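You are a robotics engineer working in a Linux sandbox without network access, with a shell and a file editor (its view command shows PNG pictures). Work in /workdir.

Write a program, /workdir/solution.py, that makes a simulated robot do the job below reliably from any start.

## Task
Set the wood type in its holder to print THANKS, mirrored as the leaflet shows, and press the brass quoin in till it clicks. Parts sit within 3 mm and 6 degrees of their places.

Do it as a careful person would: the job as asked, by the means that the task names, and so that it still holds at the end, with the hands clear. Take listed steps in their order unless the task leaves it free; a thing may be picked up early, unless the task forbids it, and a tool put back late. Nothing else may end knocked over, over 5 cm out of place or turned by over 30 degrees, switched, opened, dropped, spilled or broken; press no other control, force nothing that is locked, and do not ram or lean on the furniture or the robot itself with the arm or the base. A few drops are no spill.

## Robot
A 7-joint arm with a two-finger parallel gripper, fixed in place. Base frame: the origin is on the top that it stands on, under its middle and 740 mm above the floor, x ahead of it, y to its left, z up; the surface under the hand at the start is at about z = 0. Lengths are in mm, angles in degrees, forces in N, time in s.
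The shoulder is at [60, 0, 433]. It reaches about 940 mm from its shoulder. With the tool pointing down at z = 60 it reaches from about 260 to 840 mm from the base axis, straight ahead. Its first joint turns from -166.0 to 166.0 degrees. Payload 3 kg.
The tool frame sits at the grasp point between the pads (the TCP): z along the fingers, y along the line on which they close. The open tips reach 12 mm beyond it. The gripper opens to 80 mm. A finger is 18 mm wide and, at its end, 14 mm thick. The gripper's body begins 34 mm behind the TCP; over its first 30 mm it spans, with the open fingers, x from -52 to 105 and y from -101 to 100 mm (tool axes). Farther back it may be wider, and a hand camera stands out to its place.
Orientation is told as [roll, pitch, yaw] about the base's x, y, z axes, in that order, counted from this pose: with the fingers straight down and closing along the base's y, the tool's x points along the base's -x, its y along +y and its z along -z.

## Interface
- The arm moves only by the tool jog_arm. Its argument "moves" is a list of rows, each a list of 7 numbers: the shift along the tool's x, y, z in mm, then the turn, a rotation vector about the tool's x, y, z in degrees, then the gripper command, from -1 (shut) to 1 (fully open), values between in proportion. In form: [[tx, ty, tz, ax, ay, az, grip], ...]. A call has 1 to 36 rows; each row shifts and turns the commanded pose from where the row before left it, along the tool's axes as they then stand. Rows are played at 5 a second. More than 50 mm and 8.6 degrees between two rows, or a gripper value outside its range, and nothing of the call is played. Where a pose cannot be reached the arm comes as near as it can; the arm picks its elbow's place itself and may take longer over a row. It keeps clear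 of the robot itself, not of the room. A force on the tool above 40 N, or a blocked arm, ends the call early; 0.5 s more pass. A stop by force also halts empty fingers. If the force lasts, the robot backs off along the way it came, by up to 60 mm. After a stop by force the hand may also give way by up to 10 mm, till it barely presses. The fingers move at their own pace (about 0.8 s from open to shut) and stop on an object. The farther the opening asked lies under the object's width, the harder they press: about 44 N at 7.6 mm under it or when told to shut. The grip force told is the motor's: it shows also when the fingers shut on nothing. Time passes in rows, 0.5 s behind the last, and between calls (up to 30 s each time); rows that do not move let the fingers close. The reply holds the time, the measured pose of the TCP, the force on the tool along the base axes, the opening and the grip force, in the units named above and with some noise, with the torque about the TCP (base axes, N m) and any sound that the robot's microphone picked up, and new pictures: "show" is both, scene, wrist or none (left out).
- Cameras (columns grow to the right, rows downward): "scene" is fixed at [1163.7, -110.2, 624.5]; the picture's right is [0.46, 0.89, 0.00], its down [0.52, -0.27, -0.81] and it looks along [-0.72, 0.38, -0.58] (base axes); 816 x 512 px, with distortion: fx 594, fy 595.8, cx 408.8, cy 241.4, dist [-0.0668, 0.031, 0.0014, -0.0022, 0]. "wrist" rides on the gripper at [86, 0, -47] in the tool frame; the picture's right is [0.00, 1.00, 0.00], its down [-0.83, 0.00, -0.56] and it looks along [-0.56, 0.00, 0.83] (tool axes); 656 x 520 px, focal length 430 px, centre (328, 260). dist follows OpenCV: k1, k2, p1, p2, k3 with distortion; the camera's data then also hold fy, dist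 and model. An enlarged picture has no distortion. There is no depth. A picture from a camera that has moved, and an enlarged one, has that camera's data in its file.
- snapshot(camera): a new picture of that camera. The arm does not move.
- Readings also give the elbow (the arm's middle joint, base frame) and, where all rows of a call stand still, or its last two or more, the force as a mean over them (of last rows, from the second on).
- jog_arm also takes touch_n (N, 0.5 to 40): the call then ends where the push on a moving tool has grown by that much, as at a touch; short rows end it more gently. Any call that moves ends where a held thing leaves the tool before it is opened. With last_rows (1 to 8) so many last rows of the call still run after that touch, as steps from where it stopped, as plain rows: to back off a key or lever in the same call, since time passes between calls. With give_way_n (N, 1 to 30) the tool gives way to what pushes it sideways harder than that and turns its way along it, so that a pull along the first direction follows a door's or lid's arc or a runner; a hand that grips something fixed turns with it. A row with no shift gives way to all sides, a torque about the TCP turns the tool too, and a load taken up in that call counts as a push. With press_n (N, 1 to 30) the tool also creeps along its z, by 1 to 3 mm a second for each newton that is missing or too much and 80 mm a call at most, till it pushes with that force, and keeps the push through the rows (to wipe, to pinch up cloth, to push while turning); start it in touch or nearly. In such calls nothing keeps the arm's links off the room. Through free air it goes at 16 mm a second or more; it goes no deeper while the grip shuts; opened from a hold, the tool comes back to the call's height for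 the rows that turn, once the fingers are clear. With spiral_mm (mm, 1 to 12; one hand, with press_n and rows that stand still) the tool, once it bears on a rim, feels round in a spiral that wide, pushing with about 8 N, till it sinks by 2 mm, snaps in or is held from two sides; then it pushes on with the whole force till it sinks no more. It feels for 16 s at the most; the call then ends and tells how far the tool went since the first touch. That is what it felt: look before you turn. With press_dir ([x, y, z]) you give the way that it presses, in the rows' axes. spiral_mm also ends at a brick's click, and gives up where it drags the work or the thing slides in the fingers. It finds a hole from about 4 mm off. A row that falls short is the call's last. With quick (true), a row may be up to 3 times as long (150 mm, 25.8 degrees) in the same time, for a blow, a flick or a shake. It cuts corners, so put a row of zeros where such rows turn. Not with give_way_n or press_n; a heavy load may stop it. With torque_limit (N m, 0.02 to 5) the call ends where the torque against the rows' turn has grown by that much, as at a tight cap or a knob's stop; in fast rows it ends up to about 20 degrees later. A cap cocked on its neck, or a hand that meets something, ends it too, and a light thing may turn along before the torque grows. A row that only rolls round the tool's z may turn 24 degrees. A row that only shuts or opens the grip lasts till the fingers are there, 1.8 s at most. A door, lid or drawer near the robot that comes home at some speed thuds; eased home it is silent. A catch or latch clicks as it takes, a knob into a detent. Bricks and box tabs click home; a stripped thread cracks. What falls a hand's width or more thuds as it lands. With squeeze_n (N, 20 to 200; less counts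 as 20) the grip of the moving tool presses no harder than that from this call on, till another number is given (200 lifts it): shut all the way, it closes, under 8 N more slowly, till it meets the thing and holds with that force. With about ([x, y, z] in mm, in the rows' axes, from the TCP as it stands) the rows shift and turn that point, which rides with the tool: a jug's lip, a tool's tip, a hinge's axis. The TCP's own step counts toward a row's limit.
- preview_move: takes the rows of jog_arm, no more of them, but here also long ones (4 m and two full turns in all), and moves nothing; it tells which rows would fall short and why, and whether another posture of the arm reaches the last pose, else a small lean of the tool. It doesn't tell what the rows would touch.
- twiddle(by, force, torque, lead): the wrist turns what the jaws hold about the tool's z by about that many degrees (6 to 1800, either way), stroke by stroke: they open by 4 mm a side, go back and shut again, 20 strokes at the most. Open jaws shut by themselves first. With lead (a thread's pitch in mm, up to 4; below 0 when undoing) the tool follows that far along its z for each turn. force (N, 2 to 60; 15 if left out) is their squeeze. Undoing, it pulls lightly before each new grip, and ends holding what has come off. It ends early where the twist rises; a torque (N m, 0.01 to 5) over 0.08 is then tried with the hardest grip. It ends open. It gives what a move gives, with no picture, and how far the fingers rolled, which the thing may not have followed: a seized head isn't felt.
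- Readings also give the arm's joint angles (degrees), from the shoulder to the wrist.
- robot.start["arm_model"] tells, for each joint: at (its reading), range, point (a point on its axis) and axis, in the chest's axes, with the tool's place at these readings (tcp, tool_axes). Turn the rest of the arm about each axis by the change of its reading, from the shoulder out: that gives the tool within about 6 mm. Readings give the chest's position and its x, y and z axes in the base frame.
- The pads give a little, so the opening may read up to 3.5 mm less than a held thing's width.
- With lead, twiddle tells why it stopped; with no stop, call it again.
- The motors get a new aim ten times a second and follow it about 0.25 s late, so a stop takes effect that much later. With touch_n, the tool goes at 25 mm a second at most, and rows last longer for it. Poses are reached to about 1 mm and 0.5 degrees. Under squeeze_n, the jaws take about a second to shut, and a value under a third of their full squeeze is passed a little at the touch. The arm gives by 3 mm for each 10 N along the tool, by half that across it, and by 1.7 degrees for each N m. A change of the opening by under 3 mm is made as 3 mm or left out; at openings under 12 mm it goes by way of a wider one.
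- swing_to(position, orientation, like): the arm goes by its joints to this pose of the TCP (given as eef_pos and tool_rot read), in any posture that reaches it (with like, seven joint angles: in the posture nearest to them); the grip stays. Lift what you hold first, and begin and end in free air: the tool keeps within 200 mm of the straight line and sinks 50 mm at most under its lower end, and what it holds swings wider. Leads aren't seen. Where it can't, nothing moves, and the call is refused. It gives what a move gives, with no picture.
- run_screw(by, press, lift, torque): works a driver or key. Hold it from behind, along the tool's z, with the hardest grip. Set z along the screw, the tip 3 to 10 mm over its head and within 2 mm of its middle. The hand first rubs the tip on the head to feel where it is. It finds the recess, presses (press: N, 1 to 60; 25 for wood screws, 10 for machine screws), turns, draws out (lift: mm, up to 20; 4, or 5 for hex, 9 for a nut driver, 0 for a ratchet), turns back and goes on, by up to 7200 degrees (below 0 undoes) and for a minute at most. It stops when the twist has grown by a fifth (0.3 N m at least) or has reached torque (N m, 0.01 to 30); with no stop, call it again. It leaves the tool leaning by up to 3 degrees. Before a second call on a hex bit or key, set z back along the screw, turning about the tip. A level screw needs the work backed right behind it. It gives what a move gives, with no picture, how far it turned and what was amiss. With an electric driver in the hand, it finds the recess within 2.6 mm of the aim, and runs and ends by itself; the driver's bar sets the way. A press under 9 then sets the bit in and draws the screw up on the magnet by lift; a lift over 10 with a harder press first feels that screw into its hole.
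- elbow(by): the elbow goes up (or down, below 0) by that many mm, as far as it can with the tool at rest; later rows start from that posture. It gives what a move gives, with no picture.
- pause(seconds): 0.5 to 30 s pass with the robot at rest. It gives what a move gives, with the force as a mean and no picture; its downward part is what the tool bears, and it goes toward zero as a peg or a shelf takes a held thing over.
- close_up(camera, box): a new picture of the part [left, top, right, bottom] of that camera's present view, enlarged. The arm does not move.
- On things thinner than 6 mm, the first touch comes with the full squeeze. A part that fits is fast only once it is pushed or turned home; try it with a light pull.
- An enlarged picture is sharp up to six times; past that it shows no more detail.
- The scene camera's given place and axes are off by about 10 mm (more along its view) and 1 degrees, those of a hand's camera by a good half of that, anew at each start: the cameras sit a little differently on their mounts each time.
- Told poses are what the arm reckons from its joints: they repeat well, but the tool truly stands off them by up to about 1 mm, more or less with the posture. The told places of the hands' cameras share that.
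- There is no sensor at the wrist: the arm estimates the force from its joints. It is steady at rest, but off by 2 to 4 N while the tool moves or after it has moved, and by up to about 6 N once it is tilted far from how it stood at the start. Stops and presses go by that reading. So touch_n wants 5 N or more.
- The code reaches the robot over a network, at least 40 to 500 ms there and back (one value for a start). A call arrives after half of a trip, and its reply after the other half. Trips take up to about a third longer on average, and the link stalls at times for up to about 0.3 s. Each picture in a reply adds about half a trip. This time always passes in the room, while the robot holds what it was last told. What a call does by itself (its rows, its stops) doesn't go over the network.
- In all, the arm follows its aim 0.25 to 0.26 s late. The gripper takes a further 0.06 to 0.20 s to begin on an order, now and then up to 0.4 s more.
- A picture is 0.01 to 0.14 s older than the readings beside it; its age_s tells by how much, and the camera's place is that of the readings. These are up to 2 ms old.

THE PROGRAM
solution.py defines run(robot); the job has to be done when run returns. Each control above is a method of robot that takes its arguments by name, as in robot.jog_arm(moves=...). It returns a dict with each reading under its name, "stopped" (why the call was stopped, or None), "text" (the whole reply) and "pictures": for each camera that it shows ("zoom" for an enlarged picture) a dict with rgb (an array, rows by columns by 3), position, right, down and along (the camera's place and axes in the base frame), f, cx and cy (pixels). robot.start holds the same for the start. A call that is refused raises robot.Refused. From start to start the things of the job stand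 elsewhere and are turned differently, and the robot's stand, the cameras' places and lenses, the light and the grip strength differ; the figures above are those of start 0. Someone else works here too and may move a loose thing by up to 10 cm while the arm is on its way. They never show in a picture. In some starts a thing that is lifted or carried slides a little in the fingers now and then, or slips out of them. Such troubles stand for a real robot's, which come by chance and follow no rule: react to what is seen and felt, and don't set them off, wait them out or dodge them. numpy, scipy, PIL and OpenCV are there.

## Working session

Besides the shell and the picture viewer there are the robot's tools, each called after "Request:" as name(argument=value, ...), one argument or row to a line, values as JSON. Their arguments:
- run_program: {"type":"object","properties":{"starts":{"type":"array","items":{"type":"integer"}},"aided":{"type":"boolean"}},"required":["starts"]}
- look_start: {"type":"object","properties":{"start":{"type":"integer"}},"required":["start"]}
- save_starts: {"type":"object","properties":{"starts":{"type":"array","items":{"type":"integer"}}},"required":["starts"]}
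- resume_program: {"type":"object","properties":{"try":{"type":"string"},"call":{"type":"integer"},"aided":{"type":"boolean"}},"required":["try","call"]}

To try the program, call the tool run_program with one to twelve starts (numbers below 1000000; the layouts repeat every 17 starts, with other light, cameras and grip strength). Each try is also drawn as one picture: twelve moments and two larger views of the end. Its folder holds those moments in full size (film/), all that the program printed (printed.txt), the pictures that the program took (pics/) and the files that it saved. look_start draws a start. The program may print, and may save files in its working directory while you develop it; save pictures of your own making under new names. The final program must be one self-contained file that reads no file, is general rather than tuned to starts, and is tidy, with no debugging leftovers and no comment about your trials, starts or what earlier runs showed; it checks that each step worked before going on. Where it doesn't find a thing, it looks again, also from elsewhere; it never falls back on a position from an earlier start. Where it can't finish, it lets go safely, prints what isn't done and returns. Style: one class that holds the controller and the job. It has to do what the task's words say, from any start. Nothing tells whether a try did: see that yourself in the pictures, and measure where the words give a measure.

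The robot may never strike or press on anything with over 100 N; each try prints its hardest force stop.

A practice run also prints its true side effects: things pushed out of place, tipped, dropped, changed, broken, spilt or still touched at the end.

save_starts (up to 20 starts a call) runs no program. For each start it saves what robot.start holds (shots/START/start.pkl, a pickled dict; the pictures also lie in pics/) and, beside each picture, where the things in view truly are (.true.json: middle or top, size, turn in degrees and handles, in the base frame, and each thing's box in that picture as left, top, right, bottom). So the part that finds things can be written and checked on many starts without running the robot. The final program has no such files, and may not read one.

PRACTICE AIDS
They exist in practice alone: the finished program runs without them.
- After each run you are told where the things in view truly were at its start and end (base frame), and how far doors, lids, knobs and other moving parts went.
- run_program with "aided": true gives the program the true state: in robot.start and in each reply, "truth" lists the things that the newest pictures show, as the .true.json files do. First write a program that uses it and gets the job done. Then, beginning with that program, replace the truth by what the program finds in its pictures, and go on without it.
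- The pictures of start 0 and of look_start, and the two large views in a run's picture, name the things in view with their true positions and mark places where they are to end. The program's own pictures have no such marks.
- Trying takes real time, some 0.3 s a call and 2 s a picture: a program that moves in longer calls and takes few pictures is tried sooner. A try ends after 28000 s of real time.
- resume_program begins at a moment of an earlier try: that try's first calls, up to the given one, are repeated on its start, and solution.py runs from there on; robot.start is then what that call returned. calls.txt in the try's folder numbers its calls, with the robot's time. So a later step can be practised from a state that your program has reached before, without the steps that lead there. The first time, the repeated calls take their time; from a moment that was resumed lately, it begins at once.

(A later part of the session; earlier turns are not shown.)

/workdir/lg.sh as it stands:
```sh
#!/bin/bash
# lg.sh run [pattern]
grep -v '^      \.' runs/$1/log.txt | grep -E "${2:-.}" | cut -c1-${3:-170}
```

Request:
run_program(
  starts=[3,5,14,12],
)

```text
start 3: the program ran to its end; ended at 225 s after 177 calls; force stops 0; side effects: none; picture: runs/011_start3/film.png
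truly, at the start (base frame, mm): iron type holder middle [455.0, 310.0, 11.0], turned -79.0 degrees; letter t block middle [220.0, 182.0, 18.0], turned -5.0 degrees; letter h block middle [671.0, 240.0, 18.0], turned 25.0 degrees; letter a block middle [237.0, 265.0, 18.0], turned -16.0 degrees; letter n block middle [165.0, 281.0, 18.0], turned -6.0 degrees; letter k block middle [642.0, 322.0, 18.0], turned 18.0 degrees; letter s block middle [759.0, 277.0, 18.0], turned 20.0 degrees; brass quoin middle [703.0, 286.0, 17.0], turned 23.0 degrees; wood type leaflet middle [418.0, 545.0, 133.0], turned 0.0 degrees; wood type tray middle [194.0, 230.0, 8.0], turned -10.0 degrees; letter e block middle [148.0, 197.0, 18.0], turned -13.0 degrees
truly, at the end (base frame, mm): iron type holder middle [455.0, 310.0, 11.0], turned -79.0 degrees; letter t block middle [469.0, 235.0, 24.0], turned -79.0 degrees; letter h block middle [464.0, 260.0, 24.0], turned 101.0 degrees; letter a block middle [204.0, 201.0, 18.0], turned -23.0 degrees; letter n block middle [165.0, 281.0, 18.0], turned -6.0 degrees; letter k block middle [642.0, 322.0, 18.0], turned 18.0 degrees; letter s block middle [759.0, 277.0, 18.0], turned 20.0 degrees; brass quoin middle [703.0, 286.0, 17.0], turned 23.0 degrees; quoin tray middle [699.0, 297.0, 8.0], turned 23.0 degrees; wood type leaflet middle [418.0, 545.0, 133.0], turned 0.0 degrees; letter y block middle [717.0, 355.0, 18.0], turned 26.0 degrees; wood type tray middle [194.0, 230.0, 8.0], turned -10.0 degrees; letter e block middle [148.0, 197.0, 18.0], turned -13.0 degrees
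Setback: the A slipped out of the fingers.
Setback: the A is not where it was.
Setback: the arm cannot take the A to its place.
Setback: the arm cannot take the A to its place.
Setback: the arm cannot take the A to its place.
Setback: the arm cannot take the A to its place.
Setback: the arm cannot take the A to its place.
Setback: the arm cannot take the A to its place.
Setback: the arm cannot take the A to its place.
Setback: the arm cannot take the A to its place.
Setback: the arm cannot take the A to its place.
Setback: the arm cannot take the A to its place.
Setback: the arm cannot take the A to its place.
Setback: the arm cannot take the A to its place.
Not done

start 5: the program ran to its end; ended at 216 s after 162 calls; force stops 0; side effects: wt n is still touched; picture: runs/011_start5/film.png
truly, at the start (base frame, mm): iron type holder middle [539.0, 244.0, 11.0], turned 51.0 degrees; letter t block middle [691.0, 377.0, 18.0], turned -123.0 degrees; letter h block middle [377.0, 138.0, 18.0], turned -123.0 degrees; letter a block middle [757.0, 323.0, 18.0], turned -134.0 degrees; letter n block middle [805.0, 379.0, 18.0], turned -124.0 degrees; letter k block middle [445.0, 83.0, 18.0], turned -130.0 degrees; letter s block middle [322.0, 60.0, 18.0], turned -128.0 degrees; brass quoin middle [374.0, 81.0, 17.0], turned -125.0 degrees
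truly, at the end (base frame, mm): iron type holder middle [539.0, 244.0, 11.0], turned 51.0 degrees; letter t block middle [587.0, 303.0, 24.0], turned 50.0 degrees; letter h block middle [570.0, 283.0, 24.0], turned -129.0 degrees; letter a block middle [552.0, 261.0, 24.0], turned 51.0 degrees; letter n block middle [531.0, 237.0, 82.0], turned 70.0 degrees; letter k block middle [445.0, 83.0, 18.0], turned -130.0 degrees; letter s block middle [322.0, 60.0, 18.0], turned -128.0 degrees; brass quoin middle [374.0, 81.0, 17.0], turned -125.0 degrees; quoin tray middle [384.0, 75.0, 8.0], turned -125.0 degrees; letter y block middle [398.0, 15.0, 18.0], turned -122.0 degrees; wood type tray middle [746.0, 377.0, 8.0], turned -128.0 degrees; wood type leaflet middle [715.0, 19.0, 133.0], turned -136.0 degrees; letter e block middle [739.0, 433.0, 18.0], turned -131.0 degrees
Setback: the A does not sit right in the fingers.
Setback: the N does not sit right in the fingers.
Setback: there is no clear way for the arm.
Setback: there is no clear way for the arm.
Setback: there is no clear way for the arm.
Setback: there is no clear way for the arm.
Setback: there is no clear way for the arm.
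Setback: there is no clear way for the arm.
Setback: there is no clear way for the arm.
Setback: there is no clear way for the arm.
Setback: there is no clear way for the arm.
Setback: there is no clear way for the arm.
Setback: there is no clear way for the arm.
Not done

start 14: the program ran to its end; ended at 377 s after 332 calls; force stops 0; side effects: none; picture: runs/011_start14/film.png
truly, at the start (base frame, mm): iron type holder middle [515.0, 220.0, 11.0], turned -9.0 degrees; letter t block middle [656.0, 422.0, 18.0], turned -104.0 degrees; letter h block middle [331.0, 109.0, 18.0], turned -124.0 degrees; letter a block middle [736.0, 393.0, 18.0], turned -115.0 degrees; letter n block middle [762.0, 462.0, 18.0], turned -105.0 degrees; letter k block middle [397.0, 53.0, 18.0], turned -131.0 degrees; letter s block middle [274.0, 32.0, 18.0], turned -129.0 degrees; brass quoin middle [327.0, 53.0, 17.0], turned -126.0 degrees; wood type leaflet middle [709.0, 33.0, 133.0], turned -137.0 degrees; letter y block middle [350.0, -14.0, 18.0], turned -123.0 degrees; quoin tray middle [336.0, 46.0, 8.0], turned -126.0 degrees
truly, at the end (base frame, mm): iron type holder middle [516.0, 220.0, 11.0], turned -9.0 degrees; letter t block middle [591.0, 209.0, 24.0], turned -9.0 degrees; letter h block middle [566.0, 213.0, 24.0], turned 171.0 degrees; letter a block middle [538.0, 217.0, 24.0], turned -9.0 degrees; letter n block middle [509.0, 221.0, 24.0], turned -9.0 degrees; letter k block middle [482.0, 225.0, 24.0], turned -9.0 degrees; letter s block middle [457.0, 229.0, 24.0], turned 171.0 degrees; brass quoin middle [435.0, 233.0, 23.0], turned 171.0 degrees; wood type leaflet middle [709.0, 33.0, 133.0], turned -137.0 degrees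; quoin tray middle [336.0, 46.0, 8.0], turned -126.0 degrees; letter y block middle [350.0, -14.0, 18.0], turned -123.0 degrees; wood type tray middle [708.0, 440.0, 8.0], turned -109.0 degrees; letter e block middle [683.0, 491.0, 18.0], turned -112.0 degrees
Setback: the N does not sit right in the fingers.
Setback: the T is nowhere to be seen.
THANKS is set and the quoin has clicked.

start 12: the program ran to its end; ended at 352 s after 320 calls; force stops 0; side effects: none; picture: runs/011_start12/film.png
truly, at the start (base frame, mm): iron type holder middle [429.0, -155.0, 11.0], turned -116.0 degrees; letter t block middle [261.0, -51.0, 18.0], turned -44.0 degrees; letter h block middle [551.0, -338.0, 18.0], turned -47.0 degrees; letter a block middle [327.0, 3.0, 18.0], turned -55.0 degrees; letter n block middle [281.0, 61.0, 18.0], turned -45.0 degrees; letter k block middle [621.0, -286.0, 18.0], turned -54.0 degrees; letter s block middle [614.0, -411.0, 18.0], turned -52.0 degrees; brass quoin middle [605.0, -355.0, 17.0], turned -49.0 degrees; quoin tray middle [615.0, -347.0, 8.0], turned -49.0 degrees; letter y block middle [676.0, -347.0, 18.0], turned -46.0 degrees
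truly, at the end (base frame, mm): iron type holder middle [429.0, -156.0, 11.0], turned -116.0 degrees; letter t block middle [395.0, -225.0, 24.0], turned -116.0 degrees; letter h block middle [407.0, -201.0, 24.0], turned -116.0 degrees; letter a block middle [419.0, -176.0, 24.0], turned -116.0 degrees; letter n block middle [432.0, -149.0, 24.0], turned -116.0 degrees; letter k block middle [443.0, -125.0, 24.0], turned -116.0 degrees; letter s block middle [455.0, -102.0, 24.0], turned -116.0 degrees; brass quoin middle [464.0, -82.0, 23.0], turned 64.0 degrees; quoin tray middle [615.0, -347.0, 8.0], turned -49.0 degrees; letter y block middle [676.0, -347.0, 18.0], turned -46.0 degrees; wood type tray middle [271.0, 3.0, 8.0], turned -49.0 degrees; wood type leaflet middle [594.0, 122.0, 133.0], turned -42.0 degrees; letter e block middle [215.0, 7.0, 18.0], turned -52.0 degrees
Setback: the S is not where it was.
Setback: the T is nowhere to be seen.
THANKS is set and the quoin has clicked.
```

```bash
cd /workdir; echo ==3; ./lg.sh 011_start3 'plan|SETB|!.*(leaves|left|heard)|preview|hover|held fit|part A' | head -32; echo ==5; ./lg.sh 011_start5 'plan|SETB|heard|preview|hover|held fit' | head -24; echo ==14;  ./lg.sh 011_start14 'plan|SETB|heard|preview|hover|held fit|pressed|top'; echo ==12;  ./lg.sh 011_start12 'SETB|heard|preview|hover|pressed|top|part S'
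```

```text
==3
36s p5   part A 0.79 0.95 <236.5 263.3 5.5 y-15.9>
43s p6 plan T 22.50 False side/pitch [0.0 0.0 24.4 -180.0 -15.0] pick [219.8 180.2 30.7 174.7 -15.0 0.0] put [469.8 233.6 36.3 100.8 -15.0 0.0]
50s p7   hover fit 0.96 166 [0.1 0.4 0.5 -0.0 -0.1 0.0] <219.9 180.6 6.7 y-5.3>
61s p8   held fit 0.58 115 [0.7 -0.2 -0.3 -0.0 -0.0 -0.0]
65s p9   held fit 0.74 115 [-0.5 0.1 -0.2 -0.0 -0.0 -0.0]
79s p10 plan H 0.00 False side/pitch [0.0 0.0 22.5 0.0 0.0] pick [670.9 237.7 28.2 25.0 0.0 0.0] put [464.4 259.5 34.0 100.8 0.0 0.0]
85s p11   hover fit 0.89 203 [0.5 0.6 0.4 -0.0 0.2 0.2] <671.1 238.5 6.1 y25.3>
96s p12   held fit 0.64 150 [-0.0 0.0 0.8 -0.0 0.0 -0.0]
100s p13   held fit 0.58 151 [2.0 0.0 -1.3 0.0 -0.0 -0.0]
112s p14 plan A 0.00 False side/pitch [0.0 0.0 22.5 -180.0 0.0] pick [236.5 263.3 28.0 164.1 0.0 0.0] put [459.4 287.1 35.0 100.8 0.0 0.0]
118s p15   hover fit 0.92 191 [0.5 0.7 1.0 -0.0 -0.1 -0.3] <237.2 263.8 6.5 y-16.2>
124s p15    ! stopped in row 4: the held thing left the tool; the commanded pose is now the measured one  F [0.8, 0.3, 0.0] w 33.30
124s p15 SETBACK the A slipped out of the fingers
131s p17   part A 0.92 0.98 <238.2 277.7 6.5 y-22.7>
131s p17 plan A 8.00 False side/pitch [0.0 0.0 23.6 0.0 8.0] pick [238.2 277.7 30.1 -22.7 8.0 -0.0] put [459.5 287.3 36.1 -79.2 8.0 0.0]
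141s p18   hover fit 0.00 191 [0.0 0.0 0.0 -0.0 0.0 -0.0] <238.2 277.7 6.5 y-22.7>
141s p18 SETBACK the A is not where it was
149s p20   part A 0.87 0.88 <203.0 200.0 5.8 y-22.9>
149s p20   part A 0.55 0.18 <119.6 203.2 5.8 y-104.9>
149s p20 SETBACK the arm cannot take the A to its place
157s p21 SETBACK the arm cannot take the A to its place
164s p22 SETBACK the arm cannot take the A to its place
172s p23 SETBACK the arm cannot take the A to its place
178s p24 SETBACK the arm cannot take the A to its place
185s p25 SETBACK the arm cannot take the A to its place
192s p26 SETBACK the arm cannot take the A to its place
199s p27 SETBACK the arm cannot take the A to its place
204s p28 SETBACK the arm cannot take the A to its place
213s p29 SETBACK the arm cannot take the A to its place
219s p30 SETBACK the arm cannot take the A to its place
225s p31 SETBACK the arm cannot take the A to its place
==5
45s p6 plan T 0.00 False side/pitch [0.0 0.0 22.5 180.0 0.0] pick [691.0 375.8 28.8 57.0 0.0 0.0] put [587.2 303.5 34.6 230.6 0.0 0.0]
50s p7   hover fit 0.87 166 [-0.9 -0.4 0.0 0.0 0.0 -0.2] <691.1 376.8 6.4 y-123.2>
63s p8   held fit 0.67 115 [-0.2 -0.2 0.1 -0.0 -0.0 -0.0]
67s p9   held fit 0.59 115 [0.0 -0.0 0.1 -0.0 -0.0 -0.0]
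79s p10 plan H 0.00 False side/pitch [0.0 0.0 22.5 360.0 0.0] pick [376.5 138.3 28.6 56.4 0.0 0.0] put [570.5 282.8 34.2 50.6 0.0 0.0]
87s p11   hover fit 0.70 203 [0.2 -0.6 0.2 -0.0 -0.1 0.0] <377.1 138.1 6.3 y56.4>
96s p12   held fit 0.67 155 [0.3 0.1 -0.5 -0.0 0.0 0.0]
101s p13   held fit 0.60 155 [-0.0 -0.0 0.0 -0.0 0.0 0.0]
103s p14   held fit 0.61 155 [0.0 0.0 -0.0 -0.0 0.0 0.0]
114s p15 plan A 22.50 False side/pitch [0.0 0.0 24.4 180.0 -15.0] pick [756.7 321.8 30.7 46.1 -15.0 0.0] put [552.1 260.6 36.2 230.6 -15.0 0.0]
119s p16   hover fit 0.90 192 [-1.1 -0.4 -0.0 -0.0 -0.2 -0.2] <757.2 322.9 6.3 y-134.1>
132s p17   held fit 0.52 139 [-0.3 -0.2 -0.7 0.0 -0.0 0.0]
137s p18   held fit 0.40 137 [-1.1 -0.2 -0.3 -0.0 -0.0 -0.0]
137s p18 SETBACK the A does not sit right in the fingers
155s p19 plan A 14.00 False side/pitch [-3.5 0.0 22.5 360.0 0.0] pick [759.6 325.4 28.8 225.9 0.0 0.0] put [550.2 258.0 34.4 50.6 0.0 0.0]
163s p20   hover fit 0.94 192 [1.1 0.3 0.0 0.0 0.0 -0.2] <756.6 321.9 6.3 y-134.3>
176s p21   held fit 0.58 106 [-0.6 0.1 0.6 -0.0 0.0 0.0]
180s p22   held fit 0.54 108 [0.9 0.3 -0.5 -0.0 0.0 0.0]
183s p23   held fit 0.56 108 [0.1 0.0 -0.0 -0.0 0.0 0.0]
194s p24 plan N 80.00 False side/pitch [0.0 0.0 25.4 160.0 30.0] pick [805.0 378.3 31.1 215.6 30.0 0.0] put [533.8 238.5 37.2 50.6 30.0 -0.0]
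203s p25   hover fit 0.98 211 [0.3 0.8 0.5 0.0 -0.0 0.3] <804.5 379.0 6.2 y55.9>
216s p26   held fit 0.09 152 [-4.1 0.4 -2.1 -0.0 -3.4 -0.0]
216s p26 SETBACK the N does not sit right in the fingers
216s p26 SETBACK there is no clear way for the arm
==14
40s p6 plan T 0.00 False side/pitch [0.0 0.0 22.5 180.0 0.0] pick [656.2 420.2 28.3 76.2 0.0 0.0] put [591.5 207.3 34.6 171.4 0.0 0.0]
45s p7   hover fit 0.85 165 [-0.4 0.4 0.3 0.0 0.1 0.1] <656.6 420.5 6.1 y-103.7>
56s p8   held fit 0.66 113 [-0.0 0.1 0.5 -0.0 -0.0 -0.0]
60s p9   held fit 0.72 113 [0.3 0.0 0.2 -0.0 -0.0 -0.0]
62s p9    ! stopped in row 7: touch  F [0.3, 1.4, 0.9] w 41.30
71s p10 plan H 0.00 False side/pitch [0.0 0.0 22.5 360.0 0.0] pick [331.1 107.3 28.3 55.5 0.0 0.0] put [565.8 211.2 34.5 -8.6 0.0 0.0]
78s p11   hover fit 0.78 203 [0.4 0.1 0.8 0.0 0.0 0.2] <331.2 107.8 6.5 y55.7>
87s p12   held fit 0.65 153 [0.3 -0.3 -0.3 0.0 0.0 -0.0]
91s p13   held fit 0.57 153 [-0.1 0.0 0.1 0.0 0.0 -0.0]
94s p13    ! stopped in row 7: touch  F [1.1, 2.3, 0.8] w 41.30
103s p14 plan A 12.00 False side/pitch [0.0 0.0 23.6 180.0 -8.0] pick [736.2 391.0 29.0 65.5 -8.0 -0.0] put [537.0 215.3 35.6 171.4 -8.0 0.0]
108s p15   hover fit 0.84 192 [-0.5 -0.1 0.5 -0.0 -0.1 -0.3] <736.3 391.5 5.8 y-114.8>
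119s p16   held fit 0.45 139 [-0.2 0.2 0.5 0.0 -0.0 0.0]
123s p17   held fit 0.47 144 [-2.8 0.6 -1.2 0.0 -0.0 0.0]
126s p17    ! stopped in row 6: touch  F [0.0, 2.4, 1.9] w 41.30
128s p17    ! stopped in row 6: touch  F [-1.4, 2.1, 1.3] w 41.30
135s p18 plan N 126.00 True side/pitch [0.0 0.0 25.5 290.0 36.0] pick [762.7 459.8 31.6 185.4 36.0 0.0] put [656.6 420.5 31.6 -90.0 36.0 -0.0]
140s p19   hover fit 0.77 234 [-0.5 -0.1 -0.1 0.0 -0.1 -0.4] <762.7 460.3 6.0 y-105.0>
163s p19    ! stopped in row 6: touch  F [0.2, 1.6, 1.4] w 27.30
167s p19 plan N 0.00 False side/pitch [0.0 0.0 22.5 360.0 0.0] pick [657.2 421.7 28.6 0.0 0.0 0.0] put [508.3 219.8 34.3 -8.6 0.0 0.0]
172s p20   hover fit 0.85 211 [0.7 0.8 -0.5 0.0 0.1 0.7] <657.9 422.5 5.6 y0.7>
182s p21   held fit 0.39 162 [0.6 -0.3 -0.2 -0.0 0.0 0.0]
182s p21 SETBACK the N does not sit right in the fingers
188s p21    ! stopped in row 6: touch  F [1.7, 1.9, 0.4] w 41.30
195s p22 plan N 0.00 False side/pitch [0.0 0.0 22.5 360.0 0.0] pick [658.2 423.6 28.1 0.7 0.0 0.0] put [508.4 219.8 34.4 -8.6 0.0 0.0]
200s p23   hover fit 0.84 211 [0.7 -1.8 0.1 -0.0 0.3 -0.1] <658.9 421.8 5.7 y0.7>
209s p24   held fit 0.50 161 [-1.0 -0.3 -0.3 0.0 0.0 -0.0]
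214s p25   held fit 0.45 160 [-0.1 0.0 0.1 0.0 0.0 -0.0]
216s p26   held fit 0.44 160 [0.0 0.0 -0.0 0.0 0.0 -0.0]
218s p26    ! stopped in row 6: touch  F [0.2, 2.0, 1.1] w 41.30
227s p27 plan K 0.00 False side/pitch [0.0 0.0 22.5 180.0 0.0] pick [397.7 51.0 28.8 48.5 0.0 0.0] put [481.0 224.0 34.0 171.4 0.0 0.0]
232s p28   hover fit 0.89 195 [-0.3 -0.1 0.2 0.0 -0.1 0.3] <397.9 51.2 6.5 y-131.3>
244s p29   held fit 0.61 142 [0.3 0.2 -0.3 0.0 -0.0 -0.0]
248s p30   held fit 0.50 147 [-2.3 0.1 -1.6 0.0 0.0 0.0]
251s p31   held fit 0.50 148 [-0.1 -0.0 -0.1 0.0 0.0 0.0]
262s p32 plan S 22.00 False side/pitch [0.0 0.0 25.0 360.0 22.0] pick [274.1 29.8 30.7 50.4 22.0 0.0] put [455.9 227.8 36.7 -8.6 22.0 0.0]
268s p33   hover fit 0.96 181 [0.7 0.4 0.9 -0.0 -0.0 0.1] <274.2 30.6 6.6 y50.5>
278s p34   held fit 0.77 140 [-0.1 -0.3 -0.2 -0.0 0.0 0.0]
282s p35   held fit 0.73 140 [-0.1 0.0 0.2 0.0 0.0 0.0]
285s p36   held fit 0.75 140 [0.0 0.0 -0.2 0.0 0.0 0.0]
287s p36    ! stopped in row 7: touch  F [2.7, 1.1, 1.4] w 41.10
296s p37 plan quoin 14.00 False side/pitch [-3.5 0.0 22.5 360.0 0.0] pick [324.7 47.8 28.2 53.5 0.0 0.0] put [432.1 231.3 34.2 -8.6 0.0 0.0]
301s p38   hover fit 0.67 94 [0.6 0.2 1.2 0.0 -0.1 -0.7] <326.9 51.3 6.9 y52.7>
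311s p39   held fit 0.69 64 [-1.4 -0.6 0.3 -0.0 0.0 0.0]
315s p40   held fit 0.72 63 [-1.0 -0.1 0.2 -0.0 4.6 0.0]
317s p40    ! stopped in row 5: touch  F [-2.4, 1.2, -1.0] w 41.30
332s p42    ! stopped in row 9: touch  F [0.7, 0.9, 1.4] w 0.00
332s p42   top [-0.2 0.1 1.8 0.3 0.1 0.1]
334s p42    ! stopped in row 8: touch {'heard': 'snap'} F [0.9, 0.9, 1.4] w 0.00
334s p42   pressed 20 [0.1 0.1 0.6 0.1 0.0 0.1]
373s p51 SETBACK the T is nowhere to be seen
==12
47s p7   hover fit 0.94 165 [-0.5 -0.2 -0.1 -0.0 -0.1 0.2] <261.2 -50.7 6.1 y-44.3>
63s p9    ! stopped in row 4: touch  F [0.6, -0.4, -2.0] w 41.10
78s p11   hover fit 0.89 204 [-0.2 0.1 0.0 -0.0 0.1 0.0] <551.5 -338.3 6.2 y-47.2>
96s p14    ! stopped in row 7: touch  F [-0.8, -0.4, 0.5] w 41.10
110s p16   hover fit 0.93 192 [-0.7 -0.4 0.1 -0.0 0.0 -0.2] <326.8 3.3 6.5 y-55.4>
126s p18    ! stopped in row 6: touch  F [0.2, -0.5, -0.2] w 41.10
140s p20   hover fit 0.87 211 [-0.9 -0.3 -0.3 -0.0 -0.0 0.0] <280.8 61.3 6.3 y-45.4>
155s p22    ! stopped in row 6: touch  F [1.5, -0.6, -0.3] w 41.10
169s p24   hover fit 0.86 196 [-0.7 0.1 0.3 0.0 0.2 -0.3] <621.3 -285.6 6.4 y-54.4>
184s p26    ! stopped in row 4: touch  F [1.1, -0.8, -2.7] w 41.10
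186s p26    ! stopped in row 4: touch  F [1.6, -1.1, -1.0] w 41.10
198s p28   part S 0.85 0.95 <614.1 -412.3 6.2 y-52.0>
205s p29   hover fit 0.12 182 [1.4 3.8 0.9 -0.0 0.0 1.2] <618.0 -411.0 7.1 y-50.8>
205s p29 SETBACK the S is not where it was
214s p31   part S 0.91 0.94 <639.6 -394.6 6.5 y128.8>
221s p32   hover fit 0.92 174 [0.2 -0.4 -0.1 0.1 0.0 -0.0] <639.8 -394.2 6.4 y128.8>
232s p32    ! stopped in row 6: touch  F [0.5, -0.7, 1.2] w 23.50
240s p33   hover fit 0.91 182 [0.3 -0.1 -0.0 0.0 0.2 -0.1] <640.0 -394.0 6.5 y89.9>
257s p35    ! stopped in row 7: touch  F [1.5, -0.2, 0.2] w 41.10
271s p37   hover fit 0.98 94 [0.5 0.0 0.6 0.0 -0.0 0.2] <605.6 -354.7 6.6 y131.0>
292s p39    ! stopped in row 6: touch  F [1.4, -0.3, -0.1] w 41.10
306s p41    ! stopped in row 8: touch  F [0.8, -0.1, 1.4] w 0.00
306s p41   top [-0.3 0.2 2.1 -0.0 0.2 0.3]
308s p41    ! stopped in row 9: touch {'heard': 'snap'} F [2.0, -0.5, -0.3] w 0.00
308s p41   pressed 20 [-0.7 0.3 1.0 -0.0 0.2 0.3]
348s p50 SETBACK the T is nowhere to be seen
```

```bash
cd /workdir; ls; wc -l src/*; cat build.py; cat src/_head.py src/a_geo.py src/b_const.py
```

```text
M.pkl
ba.py
build.py
cal0.py
cal1.py
dbg.py
dev.py
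fit_holder.py
fit_holder2.py
glyph0.py
glyphpose.pkl
leaf0.py
lg.sh
lib_head.py
mkres.py
mont.py
pics
quoin0.py
quoin1.py
res.py
runs
shots
solution.py
src
start0
t.py
t_held.py
t_part.py
t_part2.py
t_part3.py
t_search.py
   18 src/_head.py
   64 src/a_geo.py
   54 src/b_const.py
  170 src/c_shapes.py
  219 src/d_vision.py
   39 src/e_hand.py
  492 src/g_job.py
 1056 total
import glob,sys,re
final='final' in sys.argv
extra=[a for a in sys.argv[1:] if a.endswith('.py')]
parts=[open(f).read().strip('\n') for f in ['src/_head.py']+sorted(glob.glob('src/[a-z]_*.py'))]
if not final: parts+=[open('dbg.py').read()]+[open(f).read() for f in extra]
s='\n\n\n'.join(parts)+'\n'
if final: s=''.join(l for l in s.splitlines(True) if '#DBG' not in l)
open('solution.py','w').write(s); compile(s,'solution.py','exec'); print(len(s.splitlines()),'lines')
"""Sets the wood type for THANKS in its holder and presses the brass quoin home.

The hand camera finds the things by their colour patterns and measures them by fitting edge
models; its mount is calibrated on the holder first. Each part is taken by its ends, lined up
with the channel by eye, set down by touch and checked in a picture.

Poses are 4 x 4 matrices in the base frame, in mm and degrees. The "hand" frame is the tool
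frame turned so that z points from the fingertips to the wrist and x away from the camera.
"""
import itertools
import re
from types import SimpleNamespace

import cv2
import numpy as np
from numpy.linalg import inv, norm
from scipy.optimize import least_squares
from scipy.spatial.transform import Rotation
# ---------------------------------------------------------------- geometry
def frame(x=0.0, y=0.0, z=0.0, yaw=0.0, pitch=0.0, roll=0.0):
    """A pose as a 4 x 4 matrix."""
    pose = np.eye(4)
    pose[:3, :3] = Rotation.from_euler("xyz", [roll, pitch, yaw], degrees=True).as_matrix()
    pose[:3, 3] = x, y, z
    return pose


def nudge(step):
    """The pose of a shift (three numbers) and a rotation vector (three more)."""
    pose = frame(*step[:3])
    pose[:3, :3] = Rotation.from_rotvec(step[3:], degrees=True).as_matrix()
    return pose


def between(a, b):
    """Shift and rotation vector from pose a to pose b, in the axes of a."""
    rel = inv(a) @ b
    return np.r_[rel[:3, 3], Rotation.from_matrix(rel[:3, :3]).as_rotvec(degrees=True)]


def apply(pose, points):
    return np.asarray(points, float) @ pose[:3, :3].T + pose[:3, 3]


def heading(pose):
    return np.degrees(np.arctan2(pose[1, 0], pose[0, 0]))


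def wrap(angle):
    return (angle + 180.0) % 360.0 - 180.0


def corners(box):
    return np.array(list(itertools.product(*zip(*box))), float)


def rectangle(x0, x1, y0, y1):
    return [(x0, y0), (x1, y0), (x1, y1), (x0, y1)]


def lifted(pose, height):
    return frame(z=height) @ pose


def solid(pose, box, margin=0.0):
    """A box as four rows: its centre and its three half edges."""
    low, high = np.array(box, float)
    halves = ((high - low) / 2 + margin)[:, None] * pose[:3, :3].T
    return np.vstack([apply(pose, (low + high) / 2), halves])


def collide(ones, others):
    """Whether any solid of one list cuts any of the other, by separating axes."""
    a, b = np.broadcast_arrays(np.array(ones)[:, None], np.array(others)[None])
    near = (abs(a[..., 0, :] - b[..., 0, :])
            < (abs(a[..., 1:, :]) + abs(b[..., 1:, :])).sum(axis=2)).all(axis=2)
    a, b = a[near], b[near]
    edges = np.concatenate([a[:, 1:], b[:, 1:]], axis=1)
    crossed = np.cross(a[:, 1:, None], b[:, None, 1:]).reshape(-1, 9, 3)
    axes = np.concatenate([edges, crossed], axis=1).transpose(0, 2, 1)
    apart = abs((a[:, :1] - b[:, :1]) @ axes)[:, 0] > abs(edges @ axes).sum(axis=1) + 1e-6
    return not apart.any(axis=1).all()
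# ---------------------------------------------------------------- the things (mm)
WORD, QUOIN = "THANKS", "quoin"
LENGTH, SHOULDER, TYPE_HIGH, BEVEL = 42.0, 20.0, 23.0, 0.6
WIDTH = {"T": 25, "H": 27, "A": 30, "N": 28, "K": 26.4, "S": 24.4, "E": 23, "Y": 29.2, QUOIN: 16}
CHANNEL_X, CHANNEL_Y, FLOOR, RAIL_TOP = 89.2, 21.25, 12.0, 21.0
HOLDER_BOX = [(-105.5, -42, 0), (105.5, 42, RAIL_TOP)]
TRAY_FLOOR, TRAY_RIM = 6.0, 16.0
# The quoin's layers: height, half width, half length.
QUOIN_LAYERS = [(0.0, 5.0, 19.9), (4.0, 7.6, 20.7), (12.5, 8.0, 21.0), (20.5, 7.1, 20.25)]
LEAFLET_LEAN, LEAFLET_BOX = 62.5, [(-210, 0, -60), (210, 297, 0)]
# Each part's place along the channel, from the iron end on.
PLACES = {name: CHANNEL_X - sum(WIDTH[other] + 0.2 for other in WORD[:i]) - WIDTH[name] / 2 - 0.2
          for i, name in enumerate([*WORD, QUOIN])}


def twice(half):
    """A polygon that is the same after half a turn."""
    return half + [(-x, -y) for x, y in half]


# The mirrored letter faces seen from above, heads towards +y; a second outline is a hole.
GLYPHS = {
    "T": [[(-11, 19), (-11, 12.8), (-3.1, 12.8), (-3.1, -19), (3.1, -19), (3.1, 12.8),
           (11, 12.8), (11, 19)]],
    "H": [twice([(-12, 19), (-12, -19), (-5.8, -19), (-5.8, -3.1), (5.8, -3.1), (5.8, -19)])],
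    "A": [[(3.6, 19), (-3.6, 19), (-13.5, -19), (-7.1, -19), (-5.1, -11.8), (5.1, -11.8),
           (7.1, -19), (13.5, -19)], [(0, 8.2), (3.4, -5.5), (-3.4, -5.5)]],
    "N": [twice([(-12.5, 19), (-12.5, -19), (-5.8, -19), (6.3, 5.3), (6.3, -19)])],
    "K": [[(-11.7, 19), (-1.9, 4.5), (-11.7, -19), (-5, -19), (2.5, -1.6), (5.5, -5.7),
           (5.5, -19), (11.7, -19), (11.7, 19), (5.5, 19), (5.5, 5.2), (-4.1, 19)]],
    "S": [twice([(-0.4, 19), (-3.6, 18.4), (-6.2, 16.9), (-8.4, 14.8), (-9.8, 12.1), (-4.4, 9.3),
                 (-3.2, 11.3), (-1, 12.6), (1.6, 12.4), (3.9, 10.3), (4.4, 7.5), (3.7, 5.4),
                 (1.8, 3.6), (-3.2, 2.5), (-6.5, 0.9), (-8.8, -1.5), (-9.9, -3.8), (-10.6, -8.5),
                 (-10.1, -11.7), (-8.9, -14.2), (-6.6, -16.7), (-3.3, -18.5)])],
    "E": [[(-10, 19), (-10, 12.8), (3.8, 12.8), (3.8, 3.1), (-7, 3.1), (-7, -3.1), (3.8, -3.1),
           (3.8, -12.8), (-10, -12.8), (-10, -19), (10, -19), (10, 19)]],
    "Y": [[(-13.3, 19), (-3.1, -2.8), (-3.1, -19), (3.1, -19), (3.1, -2.8), (13.3, 19),
           (6.4, 19), (0, 5.3), (-6.4, 19)]],
}
TWO_WAY = ("H", "N", "S", QUOIN)

# ---------------------------------------------------------------- the robot (mm, degrees)
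ARM_PLAY = np.array([0.4, 0.4, 0.4, 0.08, 0.08, 0.08])
MOUNT_PLAY = np.array([5.0, 5.0, 5.0, 0.7, 0.7, 0.7])
TO_TOOL = np.diag([-1.0, 1.0, -1.0, 1.0])
PLATE = [(-190, -140, 75), (160, 210, 100)]
FOOT = [(-190, -85, 100), (140, 85, 520)]
# The gripper's body, the box on its side, the camera and the wrist, in the hand frame.
HAND_BOXES = [[(-32, -101, 34), (32, 101, 125)], [(32, -21, 34), (52, 21, 85)],
              [(-116, -22, 36), (-65, 22, 85)], [(-60, -60, 100), (60, 60, 270)]]
FLANGE, WRIST_OFFSET = 207.0, 88.0
STRETCH, WRIST_TURN = (228.0, 714.0), (-112.0, 201.0)
TIP_HEIGHT, HOVER = 10.5, 48.0
CAMERA = TO_TOOL @ frame(86, 0, -47.7, 0, -34.2) @ frame(yaw=90)
```

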